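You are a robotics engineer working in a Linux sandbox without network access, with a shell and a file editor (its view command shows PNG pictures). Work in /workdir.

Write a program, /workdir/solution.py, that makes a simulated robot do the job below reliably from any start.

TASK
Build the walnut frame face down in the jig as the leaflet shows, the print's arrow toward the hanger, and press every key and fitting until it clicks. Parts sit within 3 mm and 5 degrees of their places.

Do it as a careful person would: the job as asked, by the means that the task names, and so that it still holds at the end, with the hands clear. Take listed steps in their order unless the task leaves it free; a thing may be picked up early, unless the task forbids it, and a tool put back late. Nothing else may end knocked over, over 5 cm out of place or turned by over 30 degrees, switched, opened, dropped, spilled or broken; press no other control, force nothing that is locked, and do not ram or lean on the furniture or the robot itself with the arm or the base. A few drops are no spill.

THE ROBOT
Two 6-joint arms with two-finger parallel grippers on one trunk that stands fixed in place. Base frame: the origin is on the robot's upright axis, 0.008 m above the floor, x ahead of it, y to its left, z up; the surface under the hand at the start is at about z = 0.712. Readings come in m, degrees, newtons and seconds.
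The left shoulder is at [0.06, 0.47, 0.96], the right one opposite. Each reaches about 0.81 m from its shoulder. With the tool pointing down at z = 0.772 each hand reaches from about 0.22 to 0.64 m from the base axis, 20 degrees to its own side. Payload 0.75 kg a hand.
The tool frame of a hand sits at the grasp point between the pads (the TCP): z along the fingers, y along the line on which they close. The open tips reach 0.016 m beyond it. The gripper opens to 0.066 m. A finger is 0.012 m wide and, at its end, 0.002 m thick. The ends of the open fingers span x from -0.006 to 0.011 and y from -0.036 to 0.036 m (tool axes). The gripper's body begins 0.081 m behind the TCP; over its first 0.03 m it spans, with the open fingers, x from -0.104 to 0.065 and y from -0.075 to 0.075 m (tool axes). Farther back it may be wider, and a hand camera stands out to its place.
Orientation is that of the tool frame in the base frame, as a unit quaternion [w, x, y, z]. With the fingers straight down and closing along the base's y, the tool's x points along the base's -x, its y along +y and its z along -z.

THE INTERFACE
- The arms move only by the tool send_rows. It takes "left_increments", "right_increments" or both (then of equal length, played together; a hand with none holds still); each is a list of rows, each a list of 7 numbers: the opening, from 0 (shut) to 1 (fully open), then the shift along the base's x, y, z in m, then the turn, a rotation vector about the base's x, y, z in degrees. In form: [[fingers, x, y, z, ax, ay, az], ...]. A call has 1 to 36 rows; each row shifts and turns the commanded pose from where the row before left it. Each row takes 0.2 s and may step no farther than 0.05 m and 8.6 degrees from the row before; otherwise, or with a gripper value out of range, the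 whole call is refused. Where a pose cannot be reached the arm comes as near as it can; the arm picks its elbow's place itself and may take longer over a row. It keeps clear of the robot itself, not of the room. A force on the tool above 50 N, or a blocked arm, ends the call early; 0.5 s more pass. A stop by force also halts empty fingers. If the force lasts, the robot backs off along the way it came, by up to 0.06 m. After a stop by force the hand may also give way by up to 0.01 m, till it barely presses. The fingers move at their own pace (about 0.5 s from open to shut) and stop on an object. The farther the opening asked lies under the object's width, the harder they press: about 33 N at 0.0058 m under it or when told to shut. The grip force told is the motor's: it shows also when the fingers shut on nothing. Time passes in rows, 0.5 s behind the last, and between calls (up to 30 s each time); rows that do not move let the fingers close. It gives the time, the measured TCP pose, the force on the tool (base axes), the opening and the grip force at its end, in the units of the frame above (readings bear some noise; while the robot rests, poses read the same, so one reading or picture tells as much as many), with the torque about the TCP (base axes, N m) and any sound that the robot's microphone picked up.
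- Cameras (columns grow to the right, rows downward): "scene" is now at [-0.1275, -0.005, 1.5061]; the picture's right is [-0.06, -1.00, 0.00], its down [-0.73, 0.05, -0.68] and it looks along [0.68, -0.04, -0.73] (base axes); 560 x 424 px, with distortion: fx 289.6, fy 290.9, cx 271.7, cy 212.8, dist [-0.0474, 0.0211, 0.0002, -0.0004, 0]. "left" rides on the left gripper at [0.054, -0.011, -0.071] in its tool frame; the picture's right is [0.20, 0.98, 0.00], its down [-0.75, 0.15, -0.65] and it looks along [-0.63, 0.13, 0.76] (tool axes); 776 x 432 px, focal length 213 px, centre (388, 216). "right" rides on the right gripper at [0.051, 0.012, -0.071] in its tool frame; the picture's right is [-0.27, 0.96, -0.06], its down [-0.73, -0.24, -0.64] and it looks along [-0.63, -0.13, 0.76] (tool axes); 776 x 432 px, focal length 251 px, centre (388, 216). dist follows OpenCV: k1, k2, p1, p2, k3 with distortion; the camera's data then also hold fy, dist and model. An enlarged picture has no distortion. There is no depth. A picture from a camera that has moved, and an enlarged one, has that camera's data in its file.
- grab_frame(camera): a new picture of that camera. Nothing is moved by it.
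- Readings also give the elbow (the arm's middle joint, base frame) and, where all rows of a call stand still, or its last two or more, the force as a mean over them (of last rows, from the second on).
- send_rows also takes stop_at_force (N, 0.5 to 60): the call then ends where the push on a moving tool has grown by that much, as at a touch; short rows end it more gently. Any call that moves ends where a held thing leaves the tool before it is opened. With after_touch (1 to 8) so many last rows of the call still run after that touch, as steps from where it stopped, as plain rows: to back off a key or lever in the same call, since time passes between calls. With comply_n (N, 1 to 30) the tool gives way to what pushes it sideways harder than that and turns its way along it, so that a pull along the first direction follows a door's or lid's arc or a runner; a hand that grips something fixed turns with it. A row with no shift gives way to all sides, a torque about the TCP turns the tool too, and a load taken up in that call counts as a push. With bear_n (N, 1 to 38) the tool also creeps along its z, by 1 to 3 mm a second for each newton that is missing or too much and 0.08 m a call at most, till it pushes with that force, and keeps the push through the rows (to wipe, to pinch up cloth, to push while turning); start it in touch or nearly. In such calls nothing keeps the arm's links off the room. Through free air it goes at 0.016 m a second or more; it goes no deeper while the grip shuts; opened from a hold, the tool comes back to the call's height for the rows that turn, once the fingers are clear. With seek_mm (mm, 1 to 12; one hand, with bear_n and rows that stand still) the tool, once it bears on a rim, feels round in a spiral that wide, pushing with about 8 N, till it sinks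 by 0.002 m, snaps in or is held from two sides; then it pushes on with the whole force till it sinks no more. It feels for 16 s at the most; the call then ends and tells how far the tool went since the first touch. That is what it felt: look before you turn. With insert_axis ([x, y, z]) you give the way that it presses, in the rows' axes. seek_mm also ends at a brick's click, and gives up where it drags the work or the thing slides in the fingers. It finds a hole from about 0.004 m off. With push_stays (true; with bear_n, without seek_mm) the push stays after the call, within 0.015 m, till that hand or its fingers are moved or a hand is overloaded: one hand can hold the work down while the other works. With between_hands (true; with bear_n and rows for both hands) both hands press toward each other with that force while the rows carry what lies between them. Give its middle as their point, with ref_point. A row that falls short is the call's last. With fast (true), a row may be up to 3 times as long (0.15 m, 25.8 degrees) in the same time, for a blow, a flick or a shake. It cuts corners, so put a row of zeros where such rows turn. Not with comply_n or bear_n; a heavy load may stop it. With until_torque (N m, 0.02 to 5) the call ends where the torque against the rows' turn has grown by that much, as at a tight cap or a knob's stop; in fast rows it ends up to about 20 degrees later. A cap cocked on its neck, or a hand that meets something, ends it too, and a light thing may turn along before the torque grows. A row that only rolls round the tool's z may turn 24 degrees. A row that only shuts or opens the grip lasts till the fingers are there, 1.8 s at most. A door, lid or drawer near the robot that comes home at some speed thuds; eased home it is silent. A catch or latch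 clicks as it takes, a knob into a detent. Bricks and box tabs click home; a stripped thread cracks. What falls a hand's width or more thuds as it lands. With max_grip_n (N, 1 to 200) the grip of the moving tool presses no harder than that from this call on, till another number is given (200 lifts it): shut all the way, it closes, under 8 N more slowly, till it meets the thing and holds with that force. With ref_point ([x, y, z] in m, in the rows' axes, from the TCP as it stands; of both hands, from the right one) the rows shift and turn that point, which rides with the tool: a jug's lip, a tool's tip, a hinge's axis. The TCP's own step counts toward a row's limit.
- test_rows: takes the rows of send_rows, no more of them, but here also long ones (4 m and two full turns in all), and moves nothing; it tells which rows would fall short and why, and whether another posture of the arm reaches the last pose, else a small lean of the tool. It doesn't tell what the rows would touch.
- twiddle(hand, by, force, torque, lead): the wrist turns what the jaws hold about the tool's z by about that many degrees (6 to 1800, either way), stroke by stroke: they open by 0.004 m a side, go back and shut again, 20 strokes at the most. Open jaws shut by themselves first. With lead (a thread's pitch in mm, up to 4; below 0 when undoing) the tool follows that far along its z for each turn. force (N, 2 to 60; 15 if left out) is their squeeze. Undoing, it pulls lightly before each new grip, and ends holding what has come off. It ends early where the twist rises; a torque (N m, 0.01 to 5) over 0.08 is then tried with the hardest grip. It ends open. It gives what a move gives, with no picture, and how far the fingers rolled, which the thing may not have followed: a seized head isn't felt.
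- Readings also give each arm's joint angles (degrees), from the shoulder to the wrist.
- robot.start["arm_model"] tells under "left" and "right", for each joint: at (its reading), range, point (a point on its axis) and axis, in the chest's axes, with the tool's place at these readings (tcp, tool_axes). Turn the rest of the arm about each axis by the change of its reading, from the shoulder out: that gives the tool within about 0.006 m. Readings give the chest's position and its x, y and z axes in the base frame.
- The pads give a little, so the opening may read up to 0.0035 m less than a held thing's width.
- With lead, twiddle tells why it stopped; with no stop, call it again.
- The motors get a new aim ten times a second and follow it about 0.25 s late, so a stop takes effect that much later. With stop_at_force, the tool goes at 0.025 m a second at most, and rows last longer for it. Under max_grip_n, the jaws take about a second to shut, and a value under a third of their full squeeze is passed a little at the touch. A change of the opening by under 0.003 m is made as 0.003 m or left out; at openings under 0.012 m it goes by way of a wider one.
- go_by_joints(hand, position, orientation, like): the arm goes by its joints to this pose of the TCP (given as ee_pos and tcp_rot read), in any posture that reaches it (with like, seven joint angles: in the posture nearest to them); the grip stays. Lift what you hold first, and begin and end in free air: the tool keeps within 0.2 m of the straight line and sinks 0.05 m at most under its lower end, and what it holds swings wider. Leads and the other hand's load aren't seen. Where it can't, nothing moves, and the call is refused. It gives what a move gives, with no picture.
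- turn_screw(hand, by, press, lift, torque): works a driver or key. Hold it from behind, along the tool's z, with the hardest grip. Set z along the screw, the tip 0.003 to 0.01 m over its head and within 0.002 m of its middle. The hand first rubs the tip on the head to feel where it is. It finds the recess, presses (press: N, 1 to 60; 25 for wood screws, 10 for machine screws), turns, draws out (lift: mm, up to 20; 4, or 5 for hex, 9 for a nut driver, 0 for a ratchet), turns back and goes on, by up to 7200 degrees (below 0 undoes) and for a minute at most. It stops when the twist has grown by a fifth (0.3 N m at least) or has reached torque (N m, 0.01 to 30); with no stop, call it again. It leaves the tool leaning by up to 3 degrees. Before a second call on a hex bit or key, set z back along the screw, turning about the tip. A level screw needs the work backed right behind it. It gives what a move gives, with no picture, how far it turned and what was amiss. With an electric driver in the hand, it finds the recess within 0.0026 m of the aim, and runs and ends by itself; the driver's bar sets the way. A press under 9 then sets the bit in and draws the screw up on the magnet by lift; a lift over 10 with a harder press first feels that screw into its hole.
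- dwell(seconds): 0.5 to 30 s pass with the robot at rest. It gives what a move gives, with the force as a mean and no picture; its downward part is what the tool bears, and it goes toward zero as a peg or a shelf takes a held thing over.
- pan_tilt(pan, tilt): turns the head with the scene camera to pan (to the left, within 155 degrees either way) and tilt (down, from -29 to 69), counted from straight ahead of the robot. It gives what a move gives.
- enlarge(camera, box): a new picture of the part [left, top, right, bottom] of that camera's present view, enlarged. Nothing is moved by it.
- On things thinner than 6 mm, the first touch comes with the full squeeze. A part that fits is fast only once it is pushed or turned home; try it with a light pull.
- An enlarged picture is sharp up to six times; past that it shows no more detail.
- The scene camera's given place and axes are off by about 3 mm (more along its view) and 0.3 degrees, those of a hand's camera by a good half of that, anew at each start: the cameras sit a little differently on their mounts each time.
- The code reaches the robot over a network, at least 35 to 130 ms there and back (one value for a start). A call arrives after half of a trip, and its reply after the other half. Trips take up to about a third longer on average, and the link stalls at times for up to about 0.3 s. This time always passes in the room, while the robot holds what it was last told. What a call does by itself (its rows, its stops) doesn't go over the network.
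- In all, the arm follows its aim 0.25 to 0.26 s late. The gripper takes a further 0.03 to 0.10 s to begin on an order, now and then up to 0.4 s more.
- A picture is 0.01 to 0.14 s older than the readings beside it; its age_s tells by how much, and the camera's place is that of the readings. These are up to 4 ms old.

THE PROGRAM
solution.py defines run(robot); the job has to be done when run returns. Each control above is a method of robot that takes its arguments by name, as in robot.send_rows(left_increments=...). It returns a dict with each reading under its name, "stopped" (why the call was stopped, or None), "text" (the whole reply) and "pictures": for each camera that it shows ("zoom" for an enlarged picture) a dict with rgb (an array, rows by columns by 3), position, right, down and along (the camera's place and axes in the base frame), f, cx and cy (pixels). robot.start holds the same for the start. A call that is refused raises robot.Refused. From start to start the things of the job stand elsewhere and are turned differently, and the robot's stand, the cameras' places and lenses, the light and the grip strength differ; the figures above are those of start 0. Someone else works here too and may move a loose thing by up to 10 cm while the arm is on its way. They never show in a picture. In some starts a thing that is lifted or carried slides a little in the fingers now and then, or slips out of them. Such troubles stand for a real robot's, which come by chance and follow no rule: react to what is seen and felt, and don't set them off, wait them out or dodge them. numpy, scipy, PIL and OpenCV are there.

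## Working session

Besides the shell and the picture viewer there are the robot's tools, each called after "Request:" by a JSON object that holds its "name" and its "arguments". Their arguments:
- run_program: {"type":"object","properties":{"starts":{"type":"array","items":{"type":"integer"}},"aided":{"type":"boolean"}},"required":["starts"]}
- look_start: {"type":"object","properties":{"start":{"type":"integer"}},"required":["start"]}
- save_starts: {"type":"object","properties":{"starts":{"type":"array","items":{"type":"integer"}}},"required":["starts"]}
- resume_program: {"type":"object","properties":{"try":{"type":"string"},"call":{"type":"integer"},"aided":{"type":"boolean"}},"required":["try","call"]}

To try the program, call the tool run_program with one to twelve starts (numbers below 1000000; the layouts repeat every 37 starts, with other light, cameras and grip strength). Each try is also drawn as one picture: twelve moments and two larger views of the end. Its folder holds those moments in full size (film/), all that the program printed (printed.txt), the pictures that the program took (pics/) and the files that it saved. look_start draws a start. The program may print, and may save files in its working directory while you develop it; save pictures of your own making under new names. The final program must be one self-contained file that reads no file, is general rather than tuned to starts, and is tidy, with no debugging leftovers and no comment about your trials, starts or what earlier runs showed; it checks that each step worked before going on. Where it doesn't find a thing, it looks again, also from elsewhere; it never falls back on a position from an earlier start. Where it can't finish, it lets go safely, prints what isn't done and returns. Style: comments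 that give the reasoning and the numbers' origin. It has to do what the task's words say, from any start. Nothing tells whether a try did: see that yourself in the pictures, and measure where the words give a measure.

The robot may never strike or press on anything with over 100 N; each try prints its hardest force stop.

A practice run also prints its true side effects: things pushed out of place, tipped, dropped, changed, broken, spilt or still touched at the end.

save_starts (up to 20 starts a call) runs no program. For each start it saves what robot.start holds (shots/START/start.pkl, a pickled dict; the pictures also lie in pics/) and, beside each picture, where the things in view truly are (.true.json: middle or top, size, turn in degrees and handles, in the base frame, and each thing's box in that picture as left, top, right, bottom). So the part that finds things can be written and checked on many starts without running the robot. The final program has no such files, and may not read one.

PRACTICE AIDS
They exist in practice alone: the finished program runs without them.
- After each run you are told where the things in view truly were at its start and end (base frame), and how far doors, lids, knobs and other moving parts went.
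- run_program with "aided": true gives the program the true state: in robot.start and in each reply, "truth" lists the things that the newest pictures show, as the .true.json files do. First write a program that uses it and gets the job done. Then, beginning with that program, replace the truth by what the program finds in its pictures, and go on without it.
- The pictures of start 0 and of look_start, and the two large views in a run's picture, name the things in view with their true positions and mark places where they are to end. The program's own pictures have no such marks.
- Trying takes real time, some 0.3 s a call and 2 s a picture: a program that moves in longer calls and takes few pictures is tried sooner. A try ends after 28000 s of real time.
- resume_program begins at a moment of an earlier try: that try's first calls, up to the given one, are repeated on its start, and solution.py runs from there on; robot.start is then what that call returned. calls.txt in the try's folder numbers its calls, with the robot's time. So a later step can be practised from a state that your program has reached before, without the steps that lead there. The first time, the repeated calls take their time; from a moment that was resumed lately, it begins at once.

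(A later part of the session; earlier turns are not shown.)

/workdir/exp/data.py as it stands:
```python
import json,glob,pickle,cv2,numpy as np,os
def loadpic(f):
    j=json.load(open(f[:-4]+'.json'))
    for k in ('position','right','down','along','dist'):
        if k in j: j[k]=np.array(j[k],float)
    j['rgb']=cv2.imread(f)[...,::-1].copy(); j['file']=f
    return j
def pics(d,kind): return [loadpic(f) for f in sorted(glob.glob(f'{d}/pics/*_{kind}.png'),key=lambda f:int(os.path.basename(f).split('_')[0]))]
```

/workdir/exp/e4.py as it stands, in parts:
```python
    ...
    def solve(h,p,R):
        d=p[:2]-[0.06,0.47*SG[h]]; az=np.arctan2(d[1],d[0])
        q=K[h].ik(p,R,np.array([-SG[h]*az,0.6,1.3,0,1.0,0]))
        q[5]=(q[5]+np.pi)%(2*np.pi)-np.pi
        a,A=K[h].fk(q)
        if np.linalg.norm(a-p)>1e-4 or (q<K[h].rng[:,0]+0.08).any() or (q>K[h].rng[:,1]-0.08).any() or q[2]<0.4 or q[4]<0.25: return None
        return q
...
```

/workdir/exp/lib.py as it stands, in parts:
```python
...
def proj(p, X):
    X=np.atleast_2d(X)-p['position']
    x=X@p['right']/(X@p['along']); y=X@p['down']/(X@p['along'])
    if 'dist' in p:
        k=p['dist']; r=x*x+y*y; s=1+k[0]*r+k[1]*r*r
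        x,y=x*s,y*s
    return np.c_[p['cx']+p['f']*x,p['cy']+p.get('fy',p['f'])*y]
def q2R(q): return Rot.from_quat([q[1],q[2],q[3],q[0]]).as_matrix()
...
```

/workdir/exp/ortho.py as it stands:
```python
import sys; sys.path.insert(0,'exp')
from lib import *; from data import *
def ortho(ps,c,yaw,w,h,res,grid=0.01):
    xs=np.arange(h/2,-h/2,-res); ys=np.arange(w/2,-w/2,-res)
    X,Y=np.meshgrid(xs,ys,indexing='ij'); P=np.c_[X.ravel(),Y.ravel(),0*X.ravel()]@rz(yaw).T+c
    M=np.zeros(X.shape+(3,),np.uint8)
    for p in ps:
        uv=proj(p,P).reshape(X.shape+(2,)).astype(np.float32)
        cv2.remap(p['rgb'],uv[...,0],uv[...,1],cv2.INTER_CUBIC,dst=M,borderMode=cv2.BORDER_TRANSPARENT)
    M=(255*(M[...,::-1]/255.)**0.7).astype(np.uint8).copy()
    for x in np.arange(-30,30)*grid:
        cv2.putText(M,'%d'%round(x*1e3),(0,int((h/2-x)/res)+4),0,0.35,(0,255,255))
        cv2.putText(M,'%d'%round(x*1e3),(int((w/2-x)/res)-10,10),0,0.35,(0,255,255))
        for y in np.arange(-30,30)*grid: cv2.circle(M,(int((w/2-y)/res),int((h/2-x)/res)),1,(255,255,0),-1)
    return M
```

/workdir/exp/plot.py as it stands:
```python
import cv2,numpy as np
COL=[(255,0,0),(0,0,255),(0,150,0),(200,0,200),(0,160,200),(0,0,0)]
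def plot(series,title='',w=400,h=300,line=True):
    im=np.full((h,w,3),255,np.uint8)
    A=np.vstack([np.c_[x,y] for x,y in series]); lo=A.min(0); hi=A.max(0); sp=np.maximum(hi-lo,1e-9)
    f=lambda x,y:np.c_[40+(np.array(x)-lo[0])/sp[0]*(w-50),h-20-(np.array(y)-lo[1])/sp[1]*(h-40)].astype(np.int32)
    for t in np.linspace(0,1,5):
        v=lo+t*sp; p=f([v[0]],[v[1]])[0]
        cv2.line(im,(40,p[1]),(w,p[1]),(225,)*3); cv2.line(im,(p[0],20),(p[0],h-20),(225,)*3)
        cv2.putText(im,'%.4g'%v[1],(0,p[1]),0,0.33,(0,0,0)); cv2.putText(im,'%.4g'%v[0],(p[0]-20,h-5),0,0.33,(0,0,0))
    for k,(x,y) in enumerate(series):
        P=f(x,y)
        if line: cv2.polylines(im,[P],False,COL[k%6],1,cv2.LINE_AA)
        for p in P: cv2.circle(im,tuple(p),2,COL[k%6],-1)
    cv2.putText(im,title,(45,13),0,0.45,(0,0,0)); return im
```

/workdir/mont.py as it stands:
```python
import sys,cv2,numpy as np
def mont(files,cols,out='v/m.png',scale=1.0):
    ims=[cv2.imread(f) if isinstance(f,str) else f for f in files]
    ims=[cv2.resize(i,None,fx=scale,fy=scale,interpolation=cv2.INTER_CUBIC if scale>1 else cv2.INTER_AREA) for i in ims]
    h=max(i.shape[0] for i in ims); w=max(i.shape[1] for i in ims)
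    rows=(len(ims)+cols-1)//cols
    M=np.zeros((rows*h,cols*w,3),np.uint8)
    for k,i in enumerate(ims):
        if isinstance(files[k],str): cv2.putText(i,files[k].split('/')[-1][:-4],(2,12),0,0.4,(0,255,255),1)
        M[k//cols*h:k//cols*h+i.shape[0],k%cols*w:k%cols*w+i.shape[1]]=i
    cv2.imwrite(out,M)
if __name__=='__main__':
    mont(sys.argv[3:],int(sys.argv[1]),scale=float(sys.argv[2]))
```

View /workdir/v/m.png

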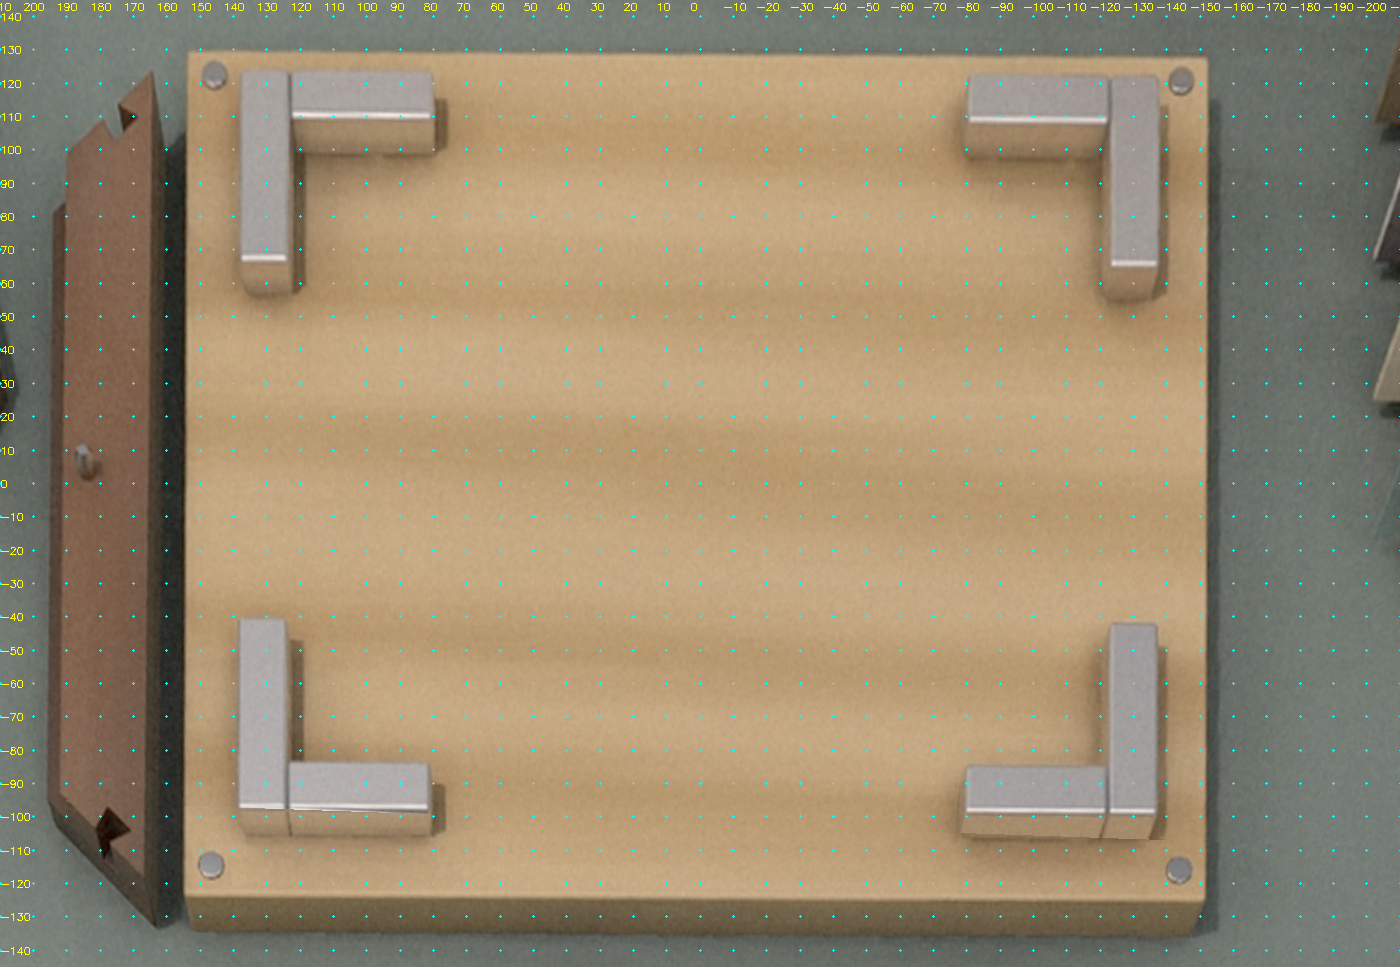

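View /workdir/v/a.png

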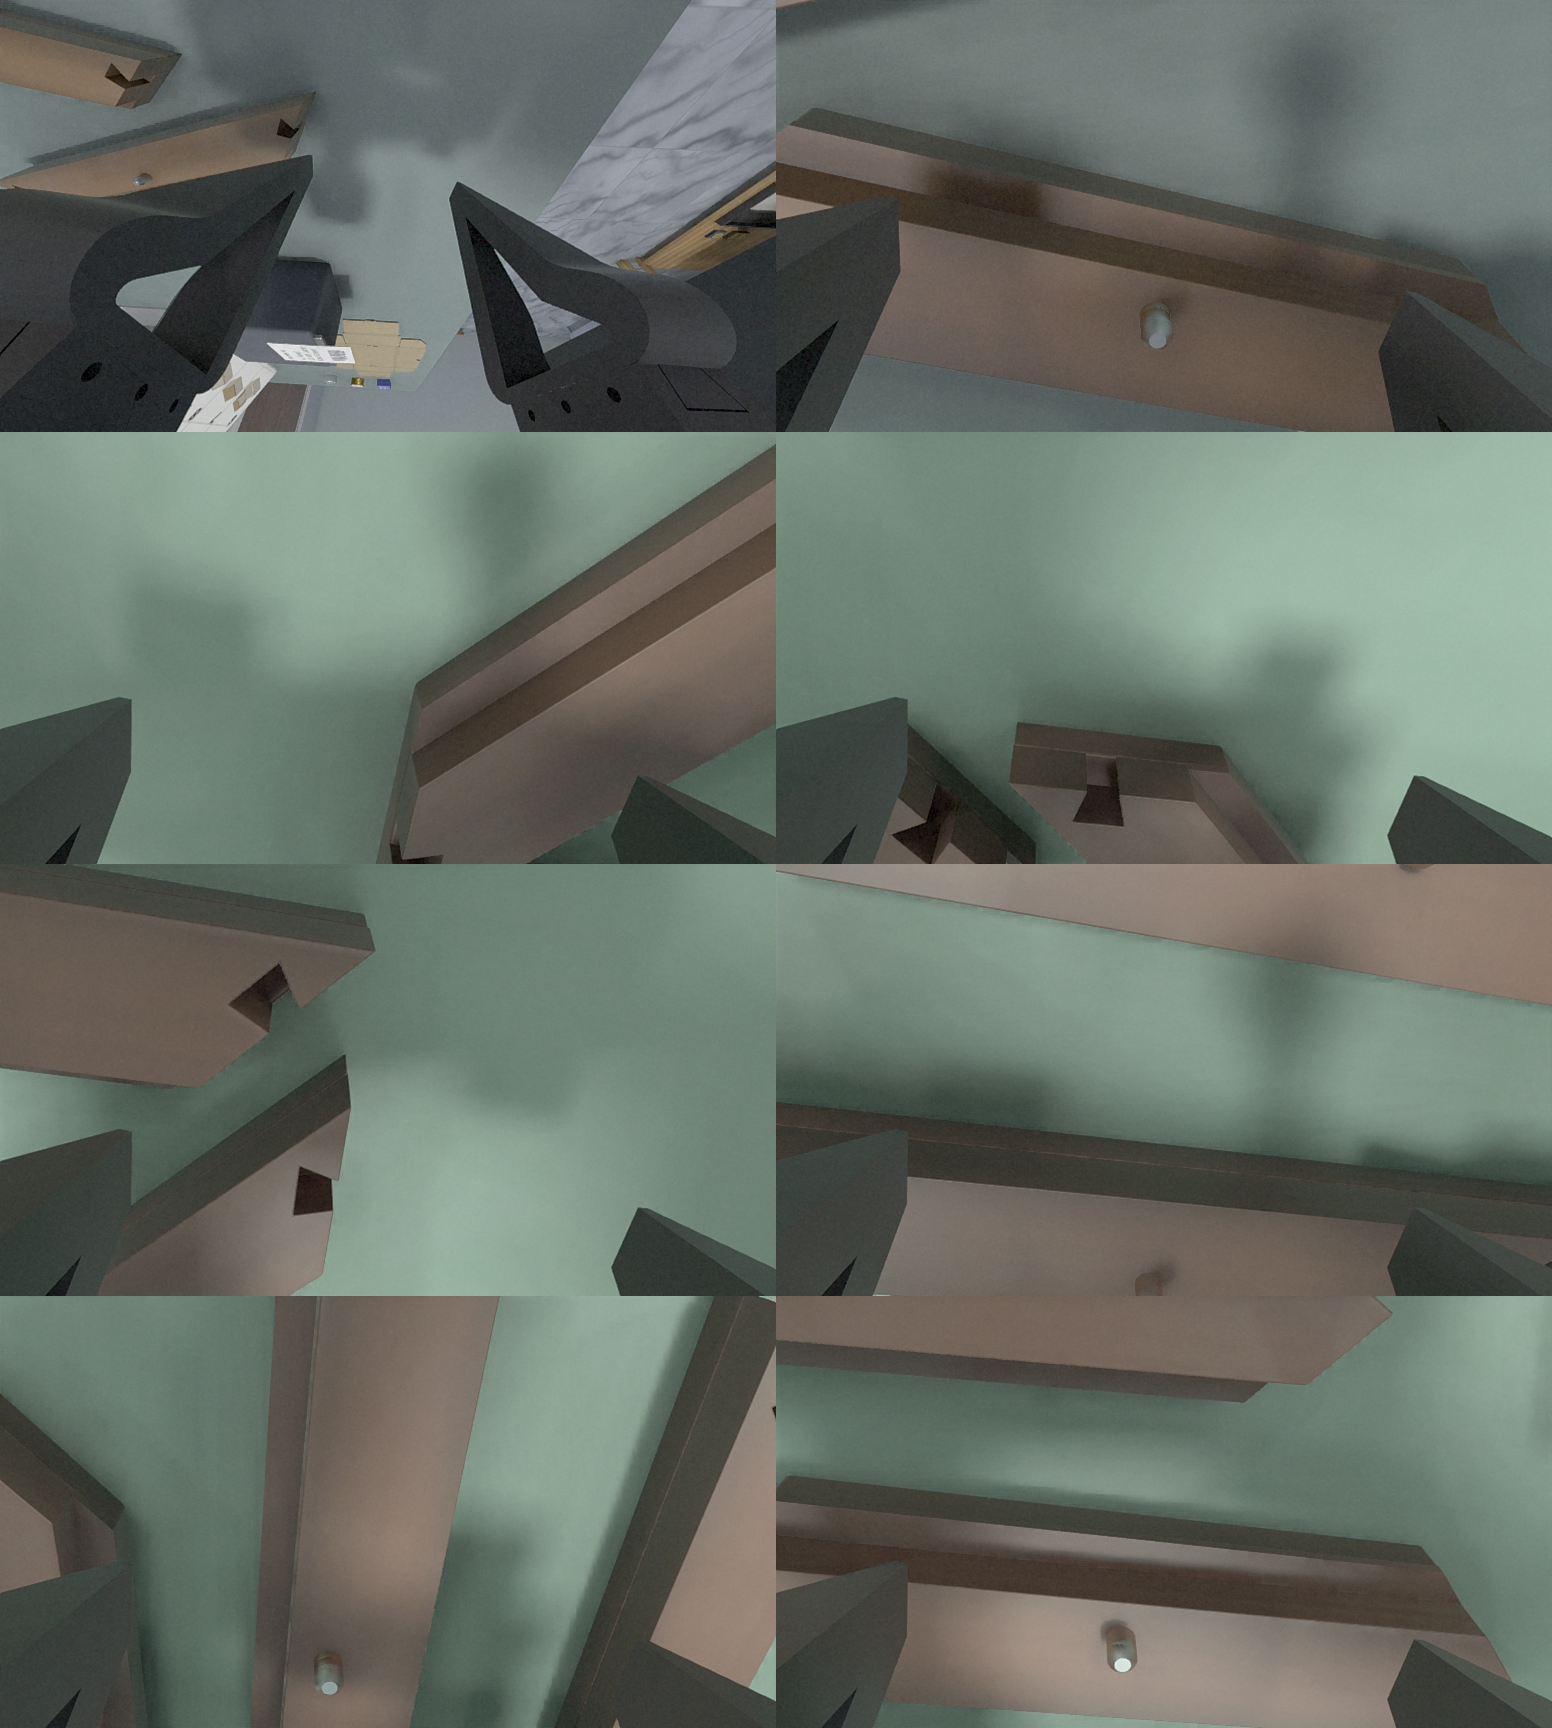

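```bash
cd /workdir; python3 -c "
import sys; sys.path.insert(0,'exp')
from ortho import *; from mont import mont
L=pickle.load(open('runs/003_start0/log.pkl','rb')); G=[l for l in L if l['name']=='grab_frame']
P=pics('runs/003_start0','left')[1:]
ims=[]
for k,sg in ((0,-1),(0,1),(1,1)):
    p=P[k]; r=G[k]['last']; R=q2R(r['left_tcp_rot']); o=np.array(r['left_ee_pos']); w=r['left_grip_width']
    print(R.T@(p['position']-o))
    zs=np.arange(-0.075,0.03,0.0002); xs=np.arange(-0.04,0.04,0.0002); Z,X=np.meshgrid(zs,xs,indexing='ij')
    uv=proj(p,np.c_[X.ravel(),np.full(X.size,sg*w/2),Z.ravel()]@R.T+o).reshape(X.shape+(2,)).astype(np.float32)
    M=cv2.remap(p['rgb'],uv[...,0],uv[...,1],cv2.INTER_CUBIC); M=(255*(M[...,::-1]/255.)**0.45).astype(np.uint8).copy()
    for z in range(-70,30,10):
        cv2.putText(M,str(z),(0,(z+75)*5),0,0.4,(0,255,255))
        for x in range(-40,40,10): cv2.circle(M,((x+40)*5,(z+75)*5),2 if x==0 else 1,(0,0,255),-1)
    ims.append(M)
g=lambda p:(255*(p['rgb'][...,::-1]/255.)**0.45).astype(np.uint8)
A=np.hstack(ims); B=np.hstack([g(P[1]),g(P[3])]); A=np.pad(A,((0,0),(0,B.shape[1]-A.shape[1]),(0,0)))
cv2.imwrite('v/m.png',np.vstack([B,A]))
for s in range(12):
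    d=pickle.load(open(f'shots/{s}/start.pkl','rb'))
    print(s,*[np.round(np.r_[q2R(d[h+'_tcp_rot']).T@(d['pictures'][h]['position']-d[h+'_ee_pos']),q2R(d[h+'_tcp_rot']).T@d['pictures'][h]['along']],3) for h in ('left','right')])
"
```

```text
[ 0.05419495 -0.01081926 -0.07111329]
[ 0.05419495 -0.01081926 -0.07111329]
[ 0.05419455 -0.01082026 -0.07121329]
0 [ 0.054 -0.011 -0.071 -0.633  0.13   0.763] [ 0.051  0.012 -0.071 -0.633 -0.129  0.764]
1 [ 0.048 -0.008 -0.07  -0.545  0.093  0.834] [ 0.051  0.01  -0.071 -0.531 -0.172  0.83 ]
2 [ 0.049 -0.011 -0.069 -0.585  0.092  0.806] [ 0.051  0.018 -0.071 -0.584 -0.184  0.791]
3 [ 0.05  -0.018 -0.072 -0.54   0.19   0.82 ] [ 0.048  0.014 -0.071 -0.532 -0.188  0.826]
4 [ 0.054 -0.02  -0.074 -0.639  0.113  0.761] [ 0.044  0.017 -0.072 -0.573 -0.144  0.807]
5 [ 0.052 -0.008 -0.074 -0.587  0.116  0.802] [ 0.05   0.019 -0.075 -0.563 -0.205  0.801]
6 [ 0.044 -0.011 -0.069 -0.602  0.12   0.789] [ 0.045  0.017 -0.074 -0.634 -0.192  0.749]
7 [ 0.051 -0.018 -0.071 -0.557  0.189  0.809] [ 0.056  0.01  -0.075 -0.649 -0.116  0.752]
8 [ 0.046 -0.014 -0.07  -0.573  0.185  0.799] [ 0.047  0.011 -0.074 -0.656 -0.119  0.745]
9 [ 0.049 -0.01  -0.073 -0.539  0.199  0.819] [ 0.051  0.009 -0.071 -0.577 -0.136  0.805]
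10 [ 0.053 -0.018 -0.075 -0.558  0.149  0.816] [ 0.044  0.017 -0.071 -0.595 -0.198  0.779]
11 [ 0.048 -0.016 -0.073 -0.563  0.212  0.799] [ 0.056  0.009 -0.075 -0.631 -0.164  0.758]
```

View /workdir/v/m.png

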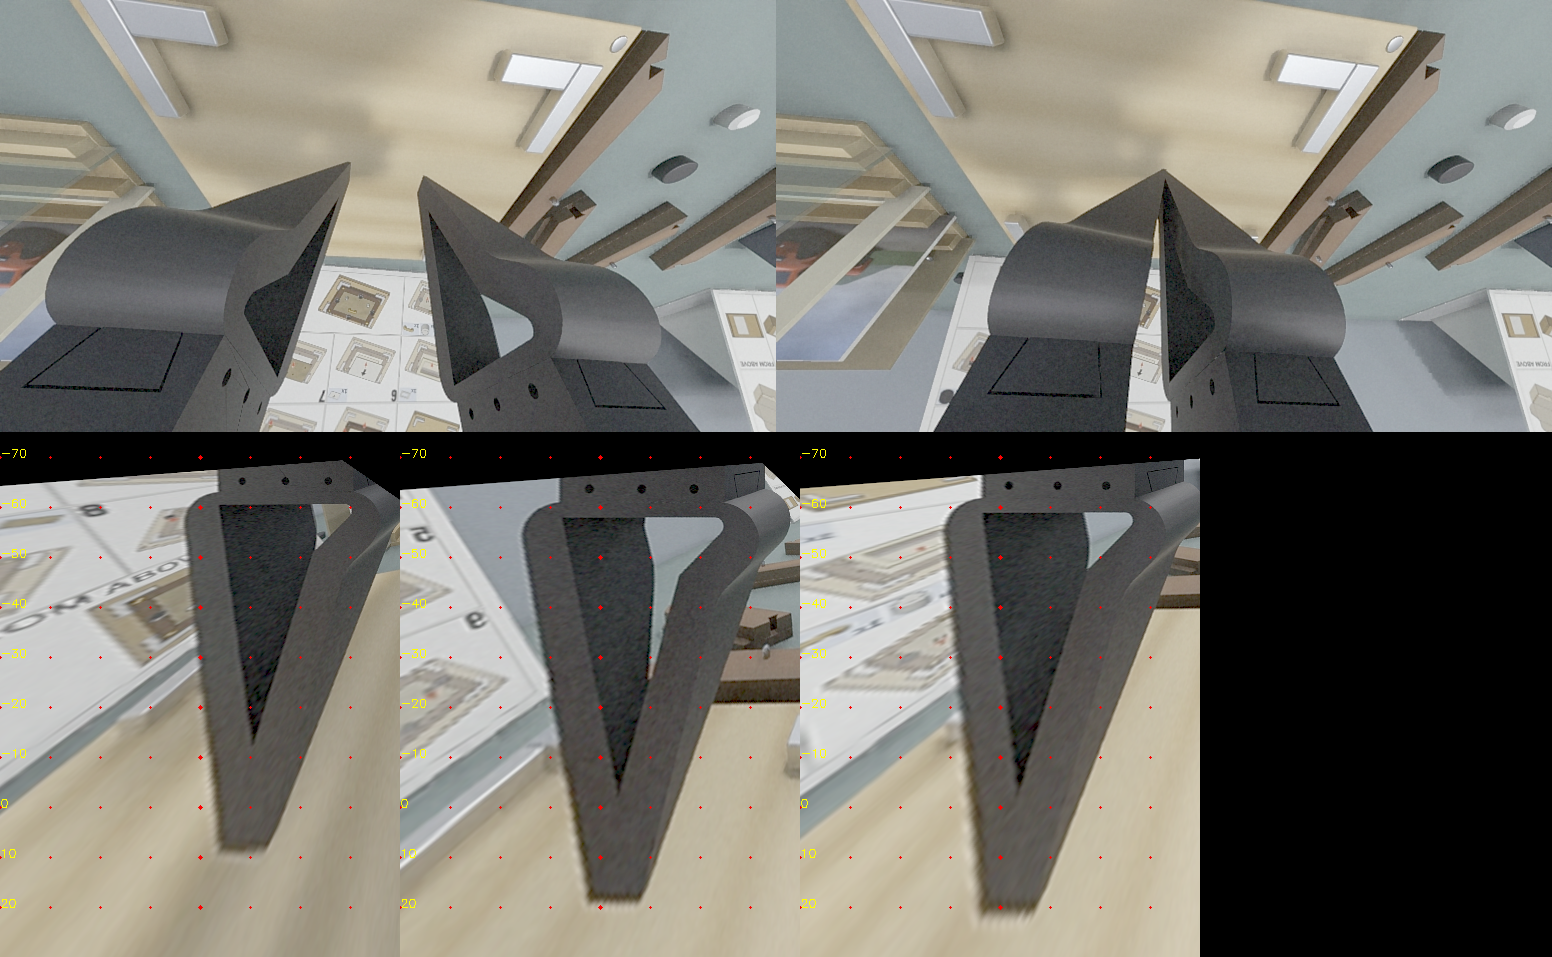

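```bash
cd /workdir; mkdir -p src; cat > src/10_geometry.py <<'EOF'
import itertools
import math

import cv2
import numpy as np
from scipy.optimize import least_squares
from scipy.spatial import ConvexHull

MM = 0.001
DEG = math.pi / 180
EX, EY, EZ = np.eye(3)


# ---------------------------------------------------------------------------------------------
# Geometry. A pose is a 4 x 4 matrix; lengths are in metres and angles in radians.
# ---------------------------------------------------------------------------------------------

def norm(v):
    return np.linalg.norm(v, axis=-1)


def unit(v):
    v = np.asarray(v, float)
    return v / np.maximum(norm(v), 1e-12)[..., None]


def wrap(angle, period=2 * math.pi):
    return (angle + period / 2) % period - period / 2


def rot(vector):
    return cv2.Rodrigues(np.array(vector, float))[0]


def rotvec(R):
    sine = np.array([R[2, 1] - R[1, 2], R[0, 2] - R[2, 0], R[1, 0] - R[0, 1]]) / 2
    if np.trace(R[:3, :3]) > 2.9999:        # OpenCV rounds such small turns down to none
        return sine
    return cv2.Rodrigues(np.array(R[:3, :3], float))[0].ravel()


def pose(R=np.eye(3), p=(0, 0, 0)):
    T = np.eye(4)
    T[:3, :3], T[:3, 3] = R, p
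    return T


def shift(p):
    return pose(p=p)


def turn(vector):
    return pose(rot(vector))


def inv(T):
    return pose(T[:3, :3].T, -T[:3, :3].T @ T[:3, 3])


def apply(T, points):
    return np.asarray(points, float) @ T[:3, :3].T + T[:3, 3]


def nudged(T, twist):
    """T shifted by twist[:3] and turned about its own origin by twist[3:], in the outer axes."""
    return pose(rot(twist[3:]) @ T[:3, :3], T[:3, 3] + twist[:3])


def difference(A, B):
    """The twist that takes pose B to pose A."""
    return np.r_[A[:3, 3] - B[:3, 3], rotvec(A[:3, :3] @ B[:3, :3].T)]


def flat(x, y, z, yaw):
    return pose(rot(EZ * yaw), (x, y, z))


def yaw_of(T):
    return math.atan2(T[1, 0] - T[0, 1], T[0, 0] + T[1, 1])


def tilt_of(T):
    return math.acos(np.clip(T[2, 2], -1, 1))


def orthonormal(R):
    U, _, V = np.linalg.svd(R)
    return U @ V


class Solid:
    """A convex piece of one material: the hull of some points."""

    def __init__(self, points, material):
        self.points = points = np.asarray(points, float)
        self.material = MATERIALS.index(material)
        hull = ConvexHull(points)
        normals = hull.equations[:, :3]
        face = np.argmax(normals @ normals.T > 0.99999, axis=1)
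        planes = hull.equations[np.unique(face)]
        self.normals, self.offsets = planes[:, :3], planes[:, 3]
        edges = {tuple(sorted(np.delete(hull.simplices[i], k)))
                 for i in range(len(face)) for k, j in enumerate(hull.neighbors[i])
                 if face[i] != face[j]}
        self.edges = points[np.array(sorted(edges))]
        self.low, self.high = points.min(0), points.max(0)
        self.centre = (self.low + self.high) / 2
        self.radius = norm(points - self.centre).max()

    def distance(self, points):
        """Signed distance to the nearest face plane: a lower bound that is negative inside."""
        return (points @ self.normals.T + self.offsets).max(-1)


class Shape:
    """Convex pieces, with points (and directions) sampled along their edges."""

    def __init__(self, solids, spacing):
        self.solids = solids
        points, directions = [], []
        for a, b in np.concatenate([s.edges for s in solids]):
            n = max(1, int(norm(b - a) / spacing + 0.37))
            points.append(a + np.outer((np.arange(n) + 0.5) / n, b - a))
            directions.append(np.tile(unit(b - a), (n, 1)))
        self.points, self.directions = np.concatenate(points), np.concatenate(directions)
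        self.corners = np.concatenate([s.points for s in solids])
        self.low, self.high = self.corners.min(0), self.corners.max(0)
        self.centre = (self.low + self.high) / 2
        self.radius = norm(self.corners - self.centre).max()


class Body:
    """A shape at a pose: in the base frame, or in the tool frame of the hand that has it."""

    def __init__(self, kind, shape, T, hand=None):
        self.kind, self.shape, self.T, self.hand = kind, shape, T, hand

    @property
    def middle(self):
        return apply(self.T, self.shape.centre)

    def distance(self, points, limit=0.03):
        local = apply(inv(self.T), points)
        out = np.full(len(local), limit)
        near = np.flatnonzero(((local > self.shape.low - limit) & (local < self.shape.high + limit)).all(1))
        if len(near):
            out[near] = np.minimum(limit, np.min([s.distance(local[near]) for s in self.shape.solids], 0))
        return out

EOF
cat > src/20_shapes.py <<'EOF'

# ---------------------------------------------------------------------------------------------
# The kit. Sizes are in mm for a 228 x 178 mm frame, taken from enlarged pictures of the parts.
# The whole kit is larger or smaller by one common scale, which is measured at run time.
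# ---------------------------------------------------------------------------------------------

# Typical colours. Only the direction of the colour step across an edge is relied on.
COLOURS = {"table": (88, 116, 105), "ply": (185, 155, 110), "steel": (175, 170, 165),
           "walnut": (85, 58, 48), "brass": (170, 138, 35), "black": (36, 36, 38),
           "white": (205, 205, 200), "card": (200, 195, 175), "board": (118, 100, 68),
           "glass": (120, 150, 140), "finger": (22, 22, 22), "unknown": (100, 100, 100)}
MATERIALS = list(COLOURS)

DIM = dict(plate_x=120, plate_y=145, plate_z=12, stop_x=90, stop_y=115, stop_w=14, stop_l=40, stop_z=12,
           long=228, short=178, width=30, top=24, ledge=12, height=25, notch_at=17, notch_a=2.8, notch_b=5.3,
           notch_d=8.3, stud_at=18, stud_r=2.5, stud_z=7, key_l=8, key_a=2.5, key_b=4.8, key_z=14,
           button_r=12, button_z=12, buffer_r=8, buffer_t=5, buffer_m=11, buffer_z=14,
           boss_at=16, boss_r=6, boss_z=11, bar_lo=8, bar_hi=10.5, bar_w=5.5, tooth=2.5,
           tip_a=-1, tip_b=10, tip_z=16, tip_t=2, root_a=-11, root_b=31, root_t=27, root_in=2.5, tip_in=0)


def box(x, y, z):
    return np.array(list(itertools.product(x, y, z)), float)


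def prism(outline, z0, z1):
    return np.array([(x, y, z) for z in (z0, z1) for x, y in outline], float)


def lathe(profile, x=0.0, y=0.0, sides=28):
    a = np.arange(sides) * 2 * math.pi / sides
    return np.array([(x + r * c, y + r * s, z) for r, z in profile for c, s in zip(np.cos(a), np.sin(a))])


def stud(x, y, z):
    D = DIM
    return lathe([(D["stud_r"], z), (D["stud_r"], z + 5), (1.3, z + D["stud_z"])], x, y, 10), "unknown"


def jig_pieces():
    """Origin in the middle of the plate's top; the long sides run along y."""
    D = DIM
    pieces = [(box((-D["plate_x"], D["plate_x"]), (-D["plate_y"], D["plate_y"]), (-D["plate_z"], 0)), "ply")]
    x, y, w, l, z = D["stop_x"], D["stop_y"], D["stop_w"], D["stop_l"], D["stop_z"]
    for sign in itertools.product((1, -1), (1, -1), (1,)):
        pieces.append((box((x - l, x + w), (y, y + w), (0, z)) * sign, "steel"))
        pieces.append((box((x, x + w), (y - l, y), (0, z)) * sign, "steel"))
    return pieces


def moulding_pieces(length):
    """Origin in the middle of the outer bottom edge; x along it, y toward the frame's middle."""
    D = DIM
    h, w, t = length / 2, D["width"], D["top"]
    pieces = [(prism([(-h, 0), (h, 0), (h - w, w), (w - h, w)], 0, D["ledge"]), "walnut")]

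    def mitre(along, deep):
        return h - (along + deep) / 2 ** 0.5, (along - deep) / 2 ** 0.5

    c, a, b, d = D["notch_at"], D["notch_a"], D["notch_b"], D["notch_d"]
    p, q = mitre(c - b, d), mitre(c + b, d)
    outlines = [[(h, 0), mitre(c - a, 0), p, (p[0], 0)], [mitre(c + a, 0), (h - t, t), (q[0] - 6, t), q]]
    outlines += [[(-x, y) for x, y in o] for o in outlines]
    half = [(p[0], 0), p, q, (q[0] - 6, t)]
    outlines.append(half + [(-x, y) for x, y in half])
    pieces += [(prism(o, D["ledge"], D["height"]), "walnut") for o in outlines]
    return pieces + [stud(0, D["stud_at"], D["height"])]


def key_pieces():
    D = DIM
    l, a, b = D["key_l"], D["key_a"], D["key_b"]
    return [(prism([(0, -a), (s * l, -b), (s * l, b), (0, a)], 0, D["key_z"]), "brass") for s in (1, -1)]


def hanger_pieces():
    """Two bosses on the x axis and a bar between them, with its teeth toward -y."""
    D = DIM
    w = D["bar_w"]
    pieces = [(lathe([(D["boss_r"], 0), (D["boss_r"], D["boss_z"])], s * D["boss_at"]), "brass") for s in (1, -1)]
    pieces.append((box((-D["boss_at"], D["boss_at"]), (D["tooth"] - w, w), (D["bar_lo"], D["bar_hi"])), "brass"))
    pieces.append((box((-D["boss_at"], D["boss_at"]), (-w, D["tooth"] - w), (D["bar_lo"], D["bar_hi"])), "unknown"))
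    return pieces


def make_shape(kind, scale):
    D = DIM
    pieces, spacing = {
        "jig": lambda: (jig_pieces(), 4),
        "long": lambda: (moulding_pieces(D["long"]), 2.5),
        "short": lambda: (moulding_pieces(D["short"]), 2.5),
        "key": lambda: (key_pieces(), 1),
        "button": lambda: ([(lathe([(D["button_r"], 0), (D["button_r"], D["button_z"])]), "black")], 2),
        "buffer": lambda: ([(lathe([(D["buffer_r"], 0), (D["buffer_r"], D["buffer_m"]), (D["buffer_t"], D["buffer_z"])]), "white")], 1.5),
        "hanger": lambda: (hanger_pieces(), 1.5),
    }[kind]()
    return Shape([Solid(p * scale * MM, m) for p, m in pieces], spacing * scale * MM)


def finger_shape(opening):
    """Both fingers in the tool frame: an exact tip, and a generous hull that only hides things."""
    D = DIM
    solids = []
    for side in (1, -1):
        def section(z, grow=0.0):
            k = (D["tip_z"] - z) / 66
            return box((D["tip_a"] + k * (D["root_a"] - D["tip_a"]) - grow, D["tip_b"] + k * (D["root_b"] - D["tip_b"]) + grow),
                       (D["tip_in"] + k * D["root_in"], D["tip_t"] + k * (D["root_t"] - D["tip_t"]) + grow), (z,))
        for points, material in ((np.r_[section(D["tip_z"]), section(-15)], "finger"),
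                                 (np.r_[section(-15), section(-48, 4), section(-80, -4)], "unknown")):
            solids.append(Solid((points * MM + EY * opening / 2) * (1, side, 1), material))
    return Shape(solids, 1.2 * MM)

EOF
cat > src/30_vision.py <<'EOF'

# ---------------------------------------------------------------------------------------------
# Vision. The models' visible edges are drawn into a picture, and poses are moved until these
# edges lie on the picture's own.
# ---------------------------------------------------------------------------------------------

TABLE, FINGER, UNKNOWN, GLASS = (MATERIALS.index(m) for m in ("table", "finger", "unknown", "glass"))
# Log brightness (played down, since shadows change it), red - green and yellow - blue.
OPPONENT = np.array([[0.12, 0.12, 0.12], [1, -1, 0], [0.5, 0.5, -1]], np.float32)


def opponent(rgb):
    return np.log(np.asarray(rgb, np.float32) + 10) @ OPPONENT.T


LOOKS = opponent([COLOURS[m] for m in MATERIALS])


class View:
    """A picture without distortion. T is the pose of what carries the camera, mount its pose on that."""

    def __init__(self, picture, T=None, mount=np.eye(4), hand=None):
        self.rgb = picture["rgb"].astype(np.float32)
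        self.size = np.array(self.rgb.shape[1::-1])
        self.f, self.centre = picture["f"], np.array([picture["cx"], picture["cy"]]) - 0.5
        self.T = camera_pose(picture) if T is None else T
        self.mount, self.hand = mount, hand

    @property
    def camera(self):
        return self.T @ self.mount

    def outer(self, body):
        """Camera from the frame in which the body's pose is given."""
        return inv(self.mount if body.hand is not None and body.hand is self.hand else self.camera)

    def pixels(self, X):
        return self.centre + self.f * X[..., :2] / np.maximum(X[..., 2:], 1e-4)

    def project(self, points):
        return self.pixels(apply(inv(self.camera), points))

    def rays(self, uv):
        xy = (np.asarray(uv, float) - self.centre) / self.f
        return np.concatenate([xy, np.ones_like(xy[..., :1])], -1)

    def on_plane(self, uv, z):
        C = self.camera
        d = self.rays(uv) @ C[:3, :3].T
        return C[:3, 3] + d * (z - C[2, 3]) / np.minimum(d[..., 2:], -1e-3)

    def inside(self, uv, margin=0):
        return ((uv >= margin) & (uv <= self.size - 1 - margin)).all(-1)

    def sample(self, uv):
        return cv2.remap(self.rgb, uv.astype(np.float32), None, cv2.INTER_LINEAR, borderMode=cv2.BORDER_REPLICATE)

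    def cast(self, bodies, uv):
        """Depth, material and normal of what each pixel would show; the table where nothing is hit."""
        rays = self.rays(uv)
        n = len(rays)
        depth, material, normal = np.full(n, 9.0), np.full(n, TABLE), np.zeros((n, 3))
        length2 = (rays ** 2).sum(1)
        for body in bodies:
            T = self.outer(body) @ body.T
            c = apply(T, body.shape.centre)
            near = np.flatnonzero(c @ c - (rays @ c) ** 2 / length2 < body.shape.radius ** 2)
            if not len(near):
                continue
            eye, local = inv(T)[:3, 3], rays[near] @ T[:3, :3]
            for solid in body.shape.solids:
                c = solid.centre - eye
                some = np.flatnonzero(c @ c - (local @ c) ** 2 / length2[near] < solid.radius ** 2)
                if not len(some):
                    continue
                slope = local[some] @ solid.normals.T + 1e-15
                t = -(solid.normals @ eye + solid.offsets) / slope
                entries = np.where(slope < 0, t, -9)
                face, entry = entries.argmax(1), entries.max(1)
                index = near[some]
                hit = (entry <= np.where(slope > 0, t, 9).min(1)) & (entry > 0) & (entry < depth[index])
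                index = index[hit]
                depth[index], material[index] = entry[hit], solid.material
                normal[index] = solid.normals[face[hit]] @ T[:3, :3].T
        return depth, material, normal


class Edges:
    """The edge points of one body that should show in a view, among the other bodies."""

    def __init__(self, view, body, bodies, spacing=3.0):
        self.view, self.body = view, body
        T = view.outer(body) @ body.T
        X = apply(T, body.shape.points)
        uv = view.pixels(X)
        index = np.flatnonzero((X[:, 2] > 0.02) & view.inside(uv, 4))
        X, uv = X[index], uv[index]
        step = view.pixels(X + 1e-4 * body.shape.directions[index] @ T[:3, :3].T) - uv
        normal = unit(step)[:, ::-1] * (1, -1)
        solid = [b for b in bodies if b is body or b.kind != "pane"]      # the pane hides nothing
        keep = np.flatnonzero(view.cast(solid, uv)[0] > X[:, 2] - 0.4 * MM)
        index, X, uv, normal = index[keep], X[keep], uv[keep], normal[keep]
        # What lies just beside each point, and a little farther out, tells what kind of edge it is.
        beside = uv + np.array([-3, -0.2, 0.2, 3])[:, None, None] * normal
        depth, material, facing = view.cast(solid, beside.reshape(-1, 2))
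        depth, material, facing = depth.reshape(4, -1), material.reshape(4, -1), facing.reshape(4, -1, 3)
        alike = (facing[:-1] * facing[1:]).sum(-1)
        border = material[1] != material[2]
        crease = (alike[1] < 0.85) & (alike[0] > 0.9) & (alike[2] > 0.9)
        blind = (material == UNKNOWN) | ((material == FINGER) & (body.kind != "fingers"))
        keep = np.flatnonzero((border | (crease & (body.kind != "fingers"))) & ~blind.any(0))
        cell = np.floor(uv[keep] / spacing) @ (1, 4096)
        keep = keep[np.unique(cell, return_index=True)[1]]
        self.index, self.X, self.uv, self.normal = index[keep], X[keep], uv[keep], normal[keep]
        self.border = border[keep]
        self.step = LOOKS[material[2, keep]] - LOOKS[material[1, keep]]
        self.step[(material[1:3, keep] == GLASS).any(0)] = 0

    def __len__(self):
        return len(self.index)

    def measure(self, reach, count=4):
        """Along each normal, find the likeliest few edges: their offsets (pixels) and merits (0 to 1)."""
        r = int(reach) + 4
        along = self.normal[:, ::-1] * (1, -1)
        grid = self.uv[:, None] + np.arange(-r, r + 1)[:, None] * self.normal[:, None]
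        profile = np.mean([self.view.sample(grid + k * along[:, None]) for k in (-2, -1, 0, 1, 2)], 0)
        change = profile[:, 2:] - profile[:, :-2]
        grey = change.mean(-1, keepdims=True)
        slope = np.sqrt(grey[..., 0] ** 2 + 2 * ((change - grey) ** 2).sum(-1))
        before, peak, after = slope[:, 1:-3], slope[:, 2:-2], slope[:, 3:-1]
        # A contrast of a fifth counts as half a sure edge; grain gives about a twentieth.
        contrast = peak / (profile[:, 3:-3].mean(-1) + 25)
        merit = contrast ** 2 / (contrast ** 2 + 0.12 ** 2) * ((peak >= before) & (peak > after))
        looks = opponent(profile)
        seen = (looks[:, 6:] + looks[:, 5:-1] - looks[:, 1:-5] - looks[:, :-6]) / 2
        size = (self.step ** 2).sum(1)[:, None]
        agrees = (seen * self.step[:, None]).sum(-1) / np.maximum(size, 1e-6)
        merit *= np.where(size > 0.02, np.clip(0.15 + agrees / 0.45, 0.03, 1), 0.7)
        best = np.argsort(-merit, 1)[:, :count]
        before, peak, after, self.merit = (np.take_along_axis(a, best, 1) for a in (before, peak, after, merit))
        self.offset = best - (r - 3) + np.clip((after - before) / np.maximum(4 * peak - 2 * before - 2 * after, 1e-6), -.5, .5)

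    def support(self, within=1.2):
        """For each point, how surely the picture has an edge there."""
        return (self.merit * (np.abs(self.offset) < within + 0.25 * MM * self.view.f / self.X[:, 2:])).max(1)

    def gradient(self):
        """Pixels along the normal for each metre that a point moves, in camera axes."""
        X, n = self.X, self.normal
        return self.view.f / X[:, 2:] * np.c_[n, -(n * X[:, :2]).sum(1) / X[:, 2]]

    def jacobian(self, outer, T):
        """Pixels along the normal for a twist of pose T, which is given in the frame `outer`."""
        g = self.gradient() @ outer[:3, :3]
        return np.c_[g, np.cross(apply(inv(outer), self.X) - T[:3, 3], g)]


def spread(xy=0.0, z=0.0, tilt=0.0, yaw=0.0):
    """Standard deviations of a pose, given in mm and degrees, as columns of twists."""
    return np.diag([xy * MM, xy * MM, z * MM, tilt * DEG, tilt * DEG, yaw * DEG])


def fit(views, bodies, used, free, reaches=(12, 4)):
    """Move the free things until the used bodies' edges match the views.

    free lists (things, spread): bodies or views that move together, and how far they may be off.
    Returns, for each used body, the share of its edge points found in the pictures and their number.
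    """
    start = [[thing.T.copy() for thing in things] for things, _ in free]
    cuts = np.cumsum([0] + [s.shape[1] for _, s in free])
    z = np.zeros(cuts[-1])
    found = {body: [np.zeros(0)] for body in used}
    for reach in reaches:
        sets = [e for e in (Edges(v, b, bodies) for v in views for b in used) if len(e)]
        if not sets:
            break
        blocks = []
        for e in sets:
            e.measure(reach)
            J = np.zeros((len(e), len(z)))
            for k, (things, basis) in enumerate(free):
                rides = e.body.hand is not None and e.body.hand is e.view.hand
                sign = (e.body in things) - (e.view in things and not rides)
                if sign:
                    J[:, cuts[k]:cuts[k + 1]] = sign * e.jacobian(e.view.outer(e.body), things[0].T) @ basis
            blocks.append(J)
        J = np.concatenate(blocks)
        offset, merit = np.concatenate([e.offset for e in sets]), np.concatenate([e.merit for e in sets])
        # An edge is good to a third of a pixel and the model to 0.15 mm. Neighbouring points share
        # these errors, so that a body counts for about 25 independent points at most.
        noise = np.concatenate([np.hypot(0.35, 0.15 * MM * e.view.f / e.X[:, 2]) for e in sets])
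        share = np.concatenate([np.full(len(e), 1 / (3 + len(e) / 25)) for e in sets])
        z0 = z.copy()
        for width in np.geomspace(reach * 0.7, 0.7, 14):
            sigma = np.hypot(width, noise)[:, None]
            w = merit * np.exp(-0.5 * ((offset - (J @ (z - z0))[:, None]) / sigma) ** 2)
            total = w.sum(1)
            aim = (w * offset).sum(1) / (total + 1e-12) + J @ z0
            w = total / (total + 0.25) * share / (noise ** 2 + (0.2 * width) ** 2)
            z = np.linalg.solve((J.T * w) @ J + np.eye(len(z)), (J.T * w) @ aim)
        fit.information = (J.T * w) @ J + np.eye(len(z))
        for k, (things, basis) in enumerate(free):
            move = nudged(start[k][0], basis @ z[cuts[k]:cuts[k + 1]]) @ inv(start[k][0])
            for thing, T in zip(things, start[k]):
                thing.T = move @ T
        found = {body: [np.zeros(0)] for body in used}
        for e, block in zip(sets, blocks):
            e.offset = e.offset - (block @ (z - z0))[:, None]
            found[e.body].append(e.support() > 0.3)
    found = {body: np.concatenate(f) for body, f in found.items()}
    return {body: (f.sum() / max(len(f), 1), len(f)) for body, f in found.items()}


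def slide(view, sets, reach, coarse=2):
    """The pixel shift, up to reach, at which these edge points match best, and that match (0 to 1)."""
    if getattr(view, "coarse", None) != coarse:
        small = cv2.resize(view.rgb, None, fx=1 / coarse, fy=1 / coarse, interpolation=cv2.INTER_AREA)
        looks = cv2.GaussianBlur(opponent(small), (0, 0), 1.0)
        view.coarse = coarse
        view.slopes = np.dstack([cv2.Sobel(looks, -1, 1, 0), cv2.Sobel(looks, -1, 0, 1)]) * (3.2 / 8)
    uv, normal, step = (np.concatenate([getattr(e, a) for e in sets]) for a in ("uv", "normal", "step"))
    size = (step ** 2).sum(1)
    some = np.flatnonzero(size > 0.02)
    if len(some) < 8:
        return np.zeros(2), 0.0
    some = some[::len(some) // 120 + 1]
    r = int(reach / coarse) + 1
    padded = np.pad(view.slopes, ((r, r + 1), (r, r + 1), (0, 0)))
    score = np.zeros((2 * r + 1, 2 * r + 1), np.float32)
    for i in some:
        u, v = np.round((uv[i] + 0.5) / coarse - 0.5).astype(int)
        weights = (np.outer(normal[i], step[i]).ravel() / size[i]).astype(np.float32)
        score += np.clip(padded[v:v + 2 * r + 1, u:u + 2 * r + 1] @ weights, -0.2, 0.5)
    v, u = np.unravel_index(score.argmax(), score.shape)
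    return (np.array([u, v]) - r) * float(coarse), float(score.max()) / len(some) / 0.5


def aim_camera(view, bodies, used, reach, rolls=(0,), scales=(1,)):
    """A coarse search for the camera's own error: all shifts, at some rolls and distances."""
    T0, best = view.T, (-1, view.T)
    eye, focus = view.camera[:3, 3], np.mean([b.middle for b in used], 0)
    for roll, scale in itertools.product(rolls, scales):
        view.T = shift(focus + (eye - focus) * scale) @ turn(unit(focus - eye) * roll * DEG) @ shift(-eye) @ T0
        sets = [Edges(view, b, bodies, 6) for b in used]
        move, score = slide(view, sets, reach)
        if score > best[0] and sum(map(len, sets)):
            mean = np.concatenate([e.uv for e in sets]).mean(0)
            a, b = unit(view.rays([mean + move, mean]))
            best = score, view.camera @ turn(np.cross(a, b)) @ inv(view.mount)
    view.T = best[1]
    return best[0]


def camera_pose(picture):
    return pose(orthonormal(np.c_[picture["right"], picture["down"], picture["along"]]), picture["position"])


def read_pose(reply, side):
    w, *v = reply[side + "_tcp_rot"]
    return pose(rot(2 * math.atan2(norm(v), w) * unit(v)), reply[side + "_ee_pos"])

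EOF
cat > exp/dev.py <<'EOF'
import sys,glob,os,time,pickle,json
sys.path.insert(0,'/workdir/exp'); sys.path.insert(0,'/workdir')
for _f in sorted(glob.glob('/workdir/src/*.py')): exec(compile(open(_f).read(),_f,'exec'))
from data import loadpic,pics
from mont import mont
from plot import plot
np.set_printoptions(precision=2,suppress=True,linewidth=200)
def draw(view,bodies,used=None,k=1,text='',gamma=0.65):
    im=(255*(view.rgb[...,::-1]/255.)**gamma).astype(np.uint8).copy()
    if k!=1: im=cv2.resize(im,None,fx=k,fy=k,interpolation=cv2.INTER_CUBIC)
    for b in used or bodies:
        e=Edges(view,b,bodies)
        if not len(e): continue
        e.measure(3)
        for p,s in zip(e.uv,e.support()):
            cv2.circle(im,tuple(np.round(((p+.5)*k-.5)*16).astype(int)),10,(0,255,0) if s>0.3 else (0,0,255),-1,cv2.LINE_AA,4)
    cv2.putText(im,text,(3,14),0,0.5,(0,255,255)); return im
def tw(t): return np.r_[t[:3]/MM,t[3:]/DEG]
def logpics(d):
    L=pickle.load(open(d+'/log.pkl','rb'))
    F=sorted([f for f in glob.glob(d+'/pics/*.png') if not os.path.basename(f).startswith('000')],key=lambda f:int(os.path.basename(f).split('_')[0]))
    G=[l for l in L if l['name'] in('grab_frame','enlarge')]
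    for l,f in zip(G,F): l['file']=f; l['cam']=l['kw']['camera']
    return G
EOF
cat > exp/f1.py <<'EOF'
from dev import *
d='runs/006_start0'; G=logpics(d); s=240/228
jig=Body('jig',make_shape('jig',s),flat(0.489,-0.019,0.724,2*DEG))
V=[View(loadpic(l['file'])) for l in G[1:6]]
t=time.time(); print(fit(V,[jig],[jig],[([jig],spread(10,10,0.3,3))],(12,4,3)).values(),time.time()-t, jig.T[:3,3]*1e3,rotvec(jig.T)/DEG)
ims=[draw(V[0],[jig]),draw(V[1],[jig])]
for l in G[6:16]:
    p=loadpic(l['file']); h=l['cam']; T=read_pose(l['last'],h)
    v=View(p,T,inv(T)@camera_pose(p),h); F=Body('fingers',finger_shape(l['last'][h+'_grip_width']),np.eye(4),h)
    t=time.time(); sc=aim_camera(v,[jig,F],[jig],40,(-5,-2.5,0,2.5,5),(0.95,1,1.05)); t1=time.time()
    r=fit([v],[jig,F],[jig,F],[([v],spread(15,15,5,5)),([F],spread(2,2,0.2,0.2))],(12,6,3))
    print(round(sc,2),np.array(list(r.values())).ravel(),tw(difference(v.T,T)),tw(difference(F.T,np.eye(4)))[:3],round(t1-t,2),round(time.time()-t1,2))
    ims.append(draw(v,[jig,F]))
mont(ims[:8],2)
EOF
PYTHONPATH=exp python3 exp/f1.py
```

```text
Traceback (most recent call last):
  File "/workdir/exp/f1.py", line 1, in <module>
    from dev import *
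  File "/workdir/exp/dev.py", line 3, in <module>
    for _f in sorted(glob.glob('/workdir/src/*.py')): exec(compile(open(_f).read(),_f,'exec'))
                                                      ~~~~^^^^^^^^^^^^^^^^^^^^^^^^^^^^^^^^^^^^
  File "/workdir/src/10_geometry.py", line 4, in <module>
    import cv2
ModuleNotFoundError: No module named 'cv2'
```

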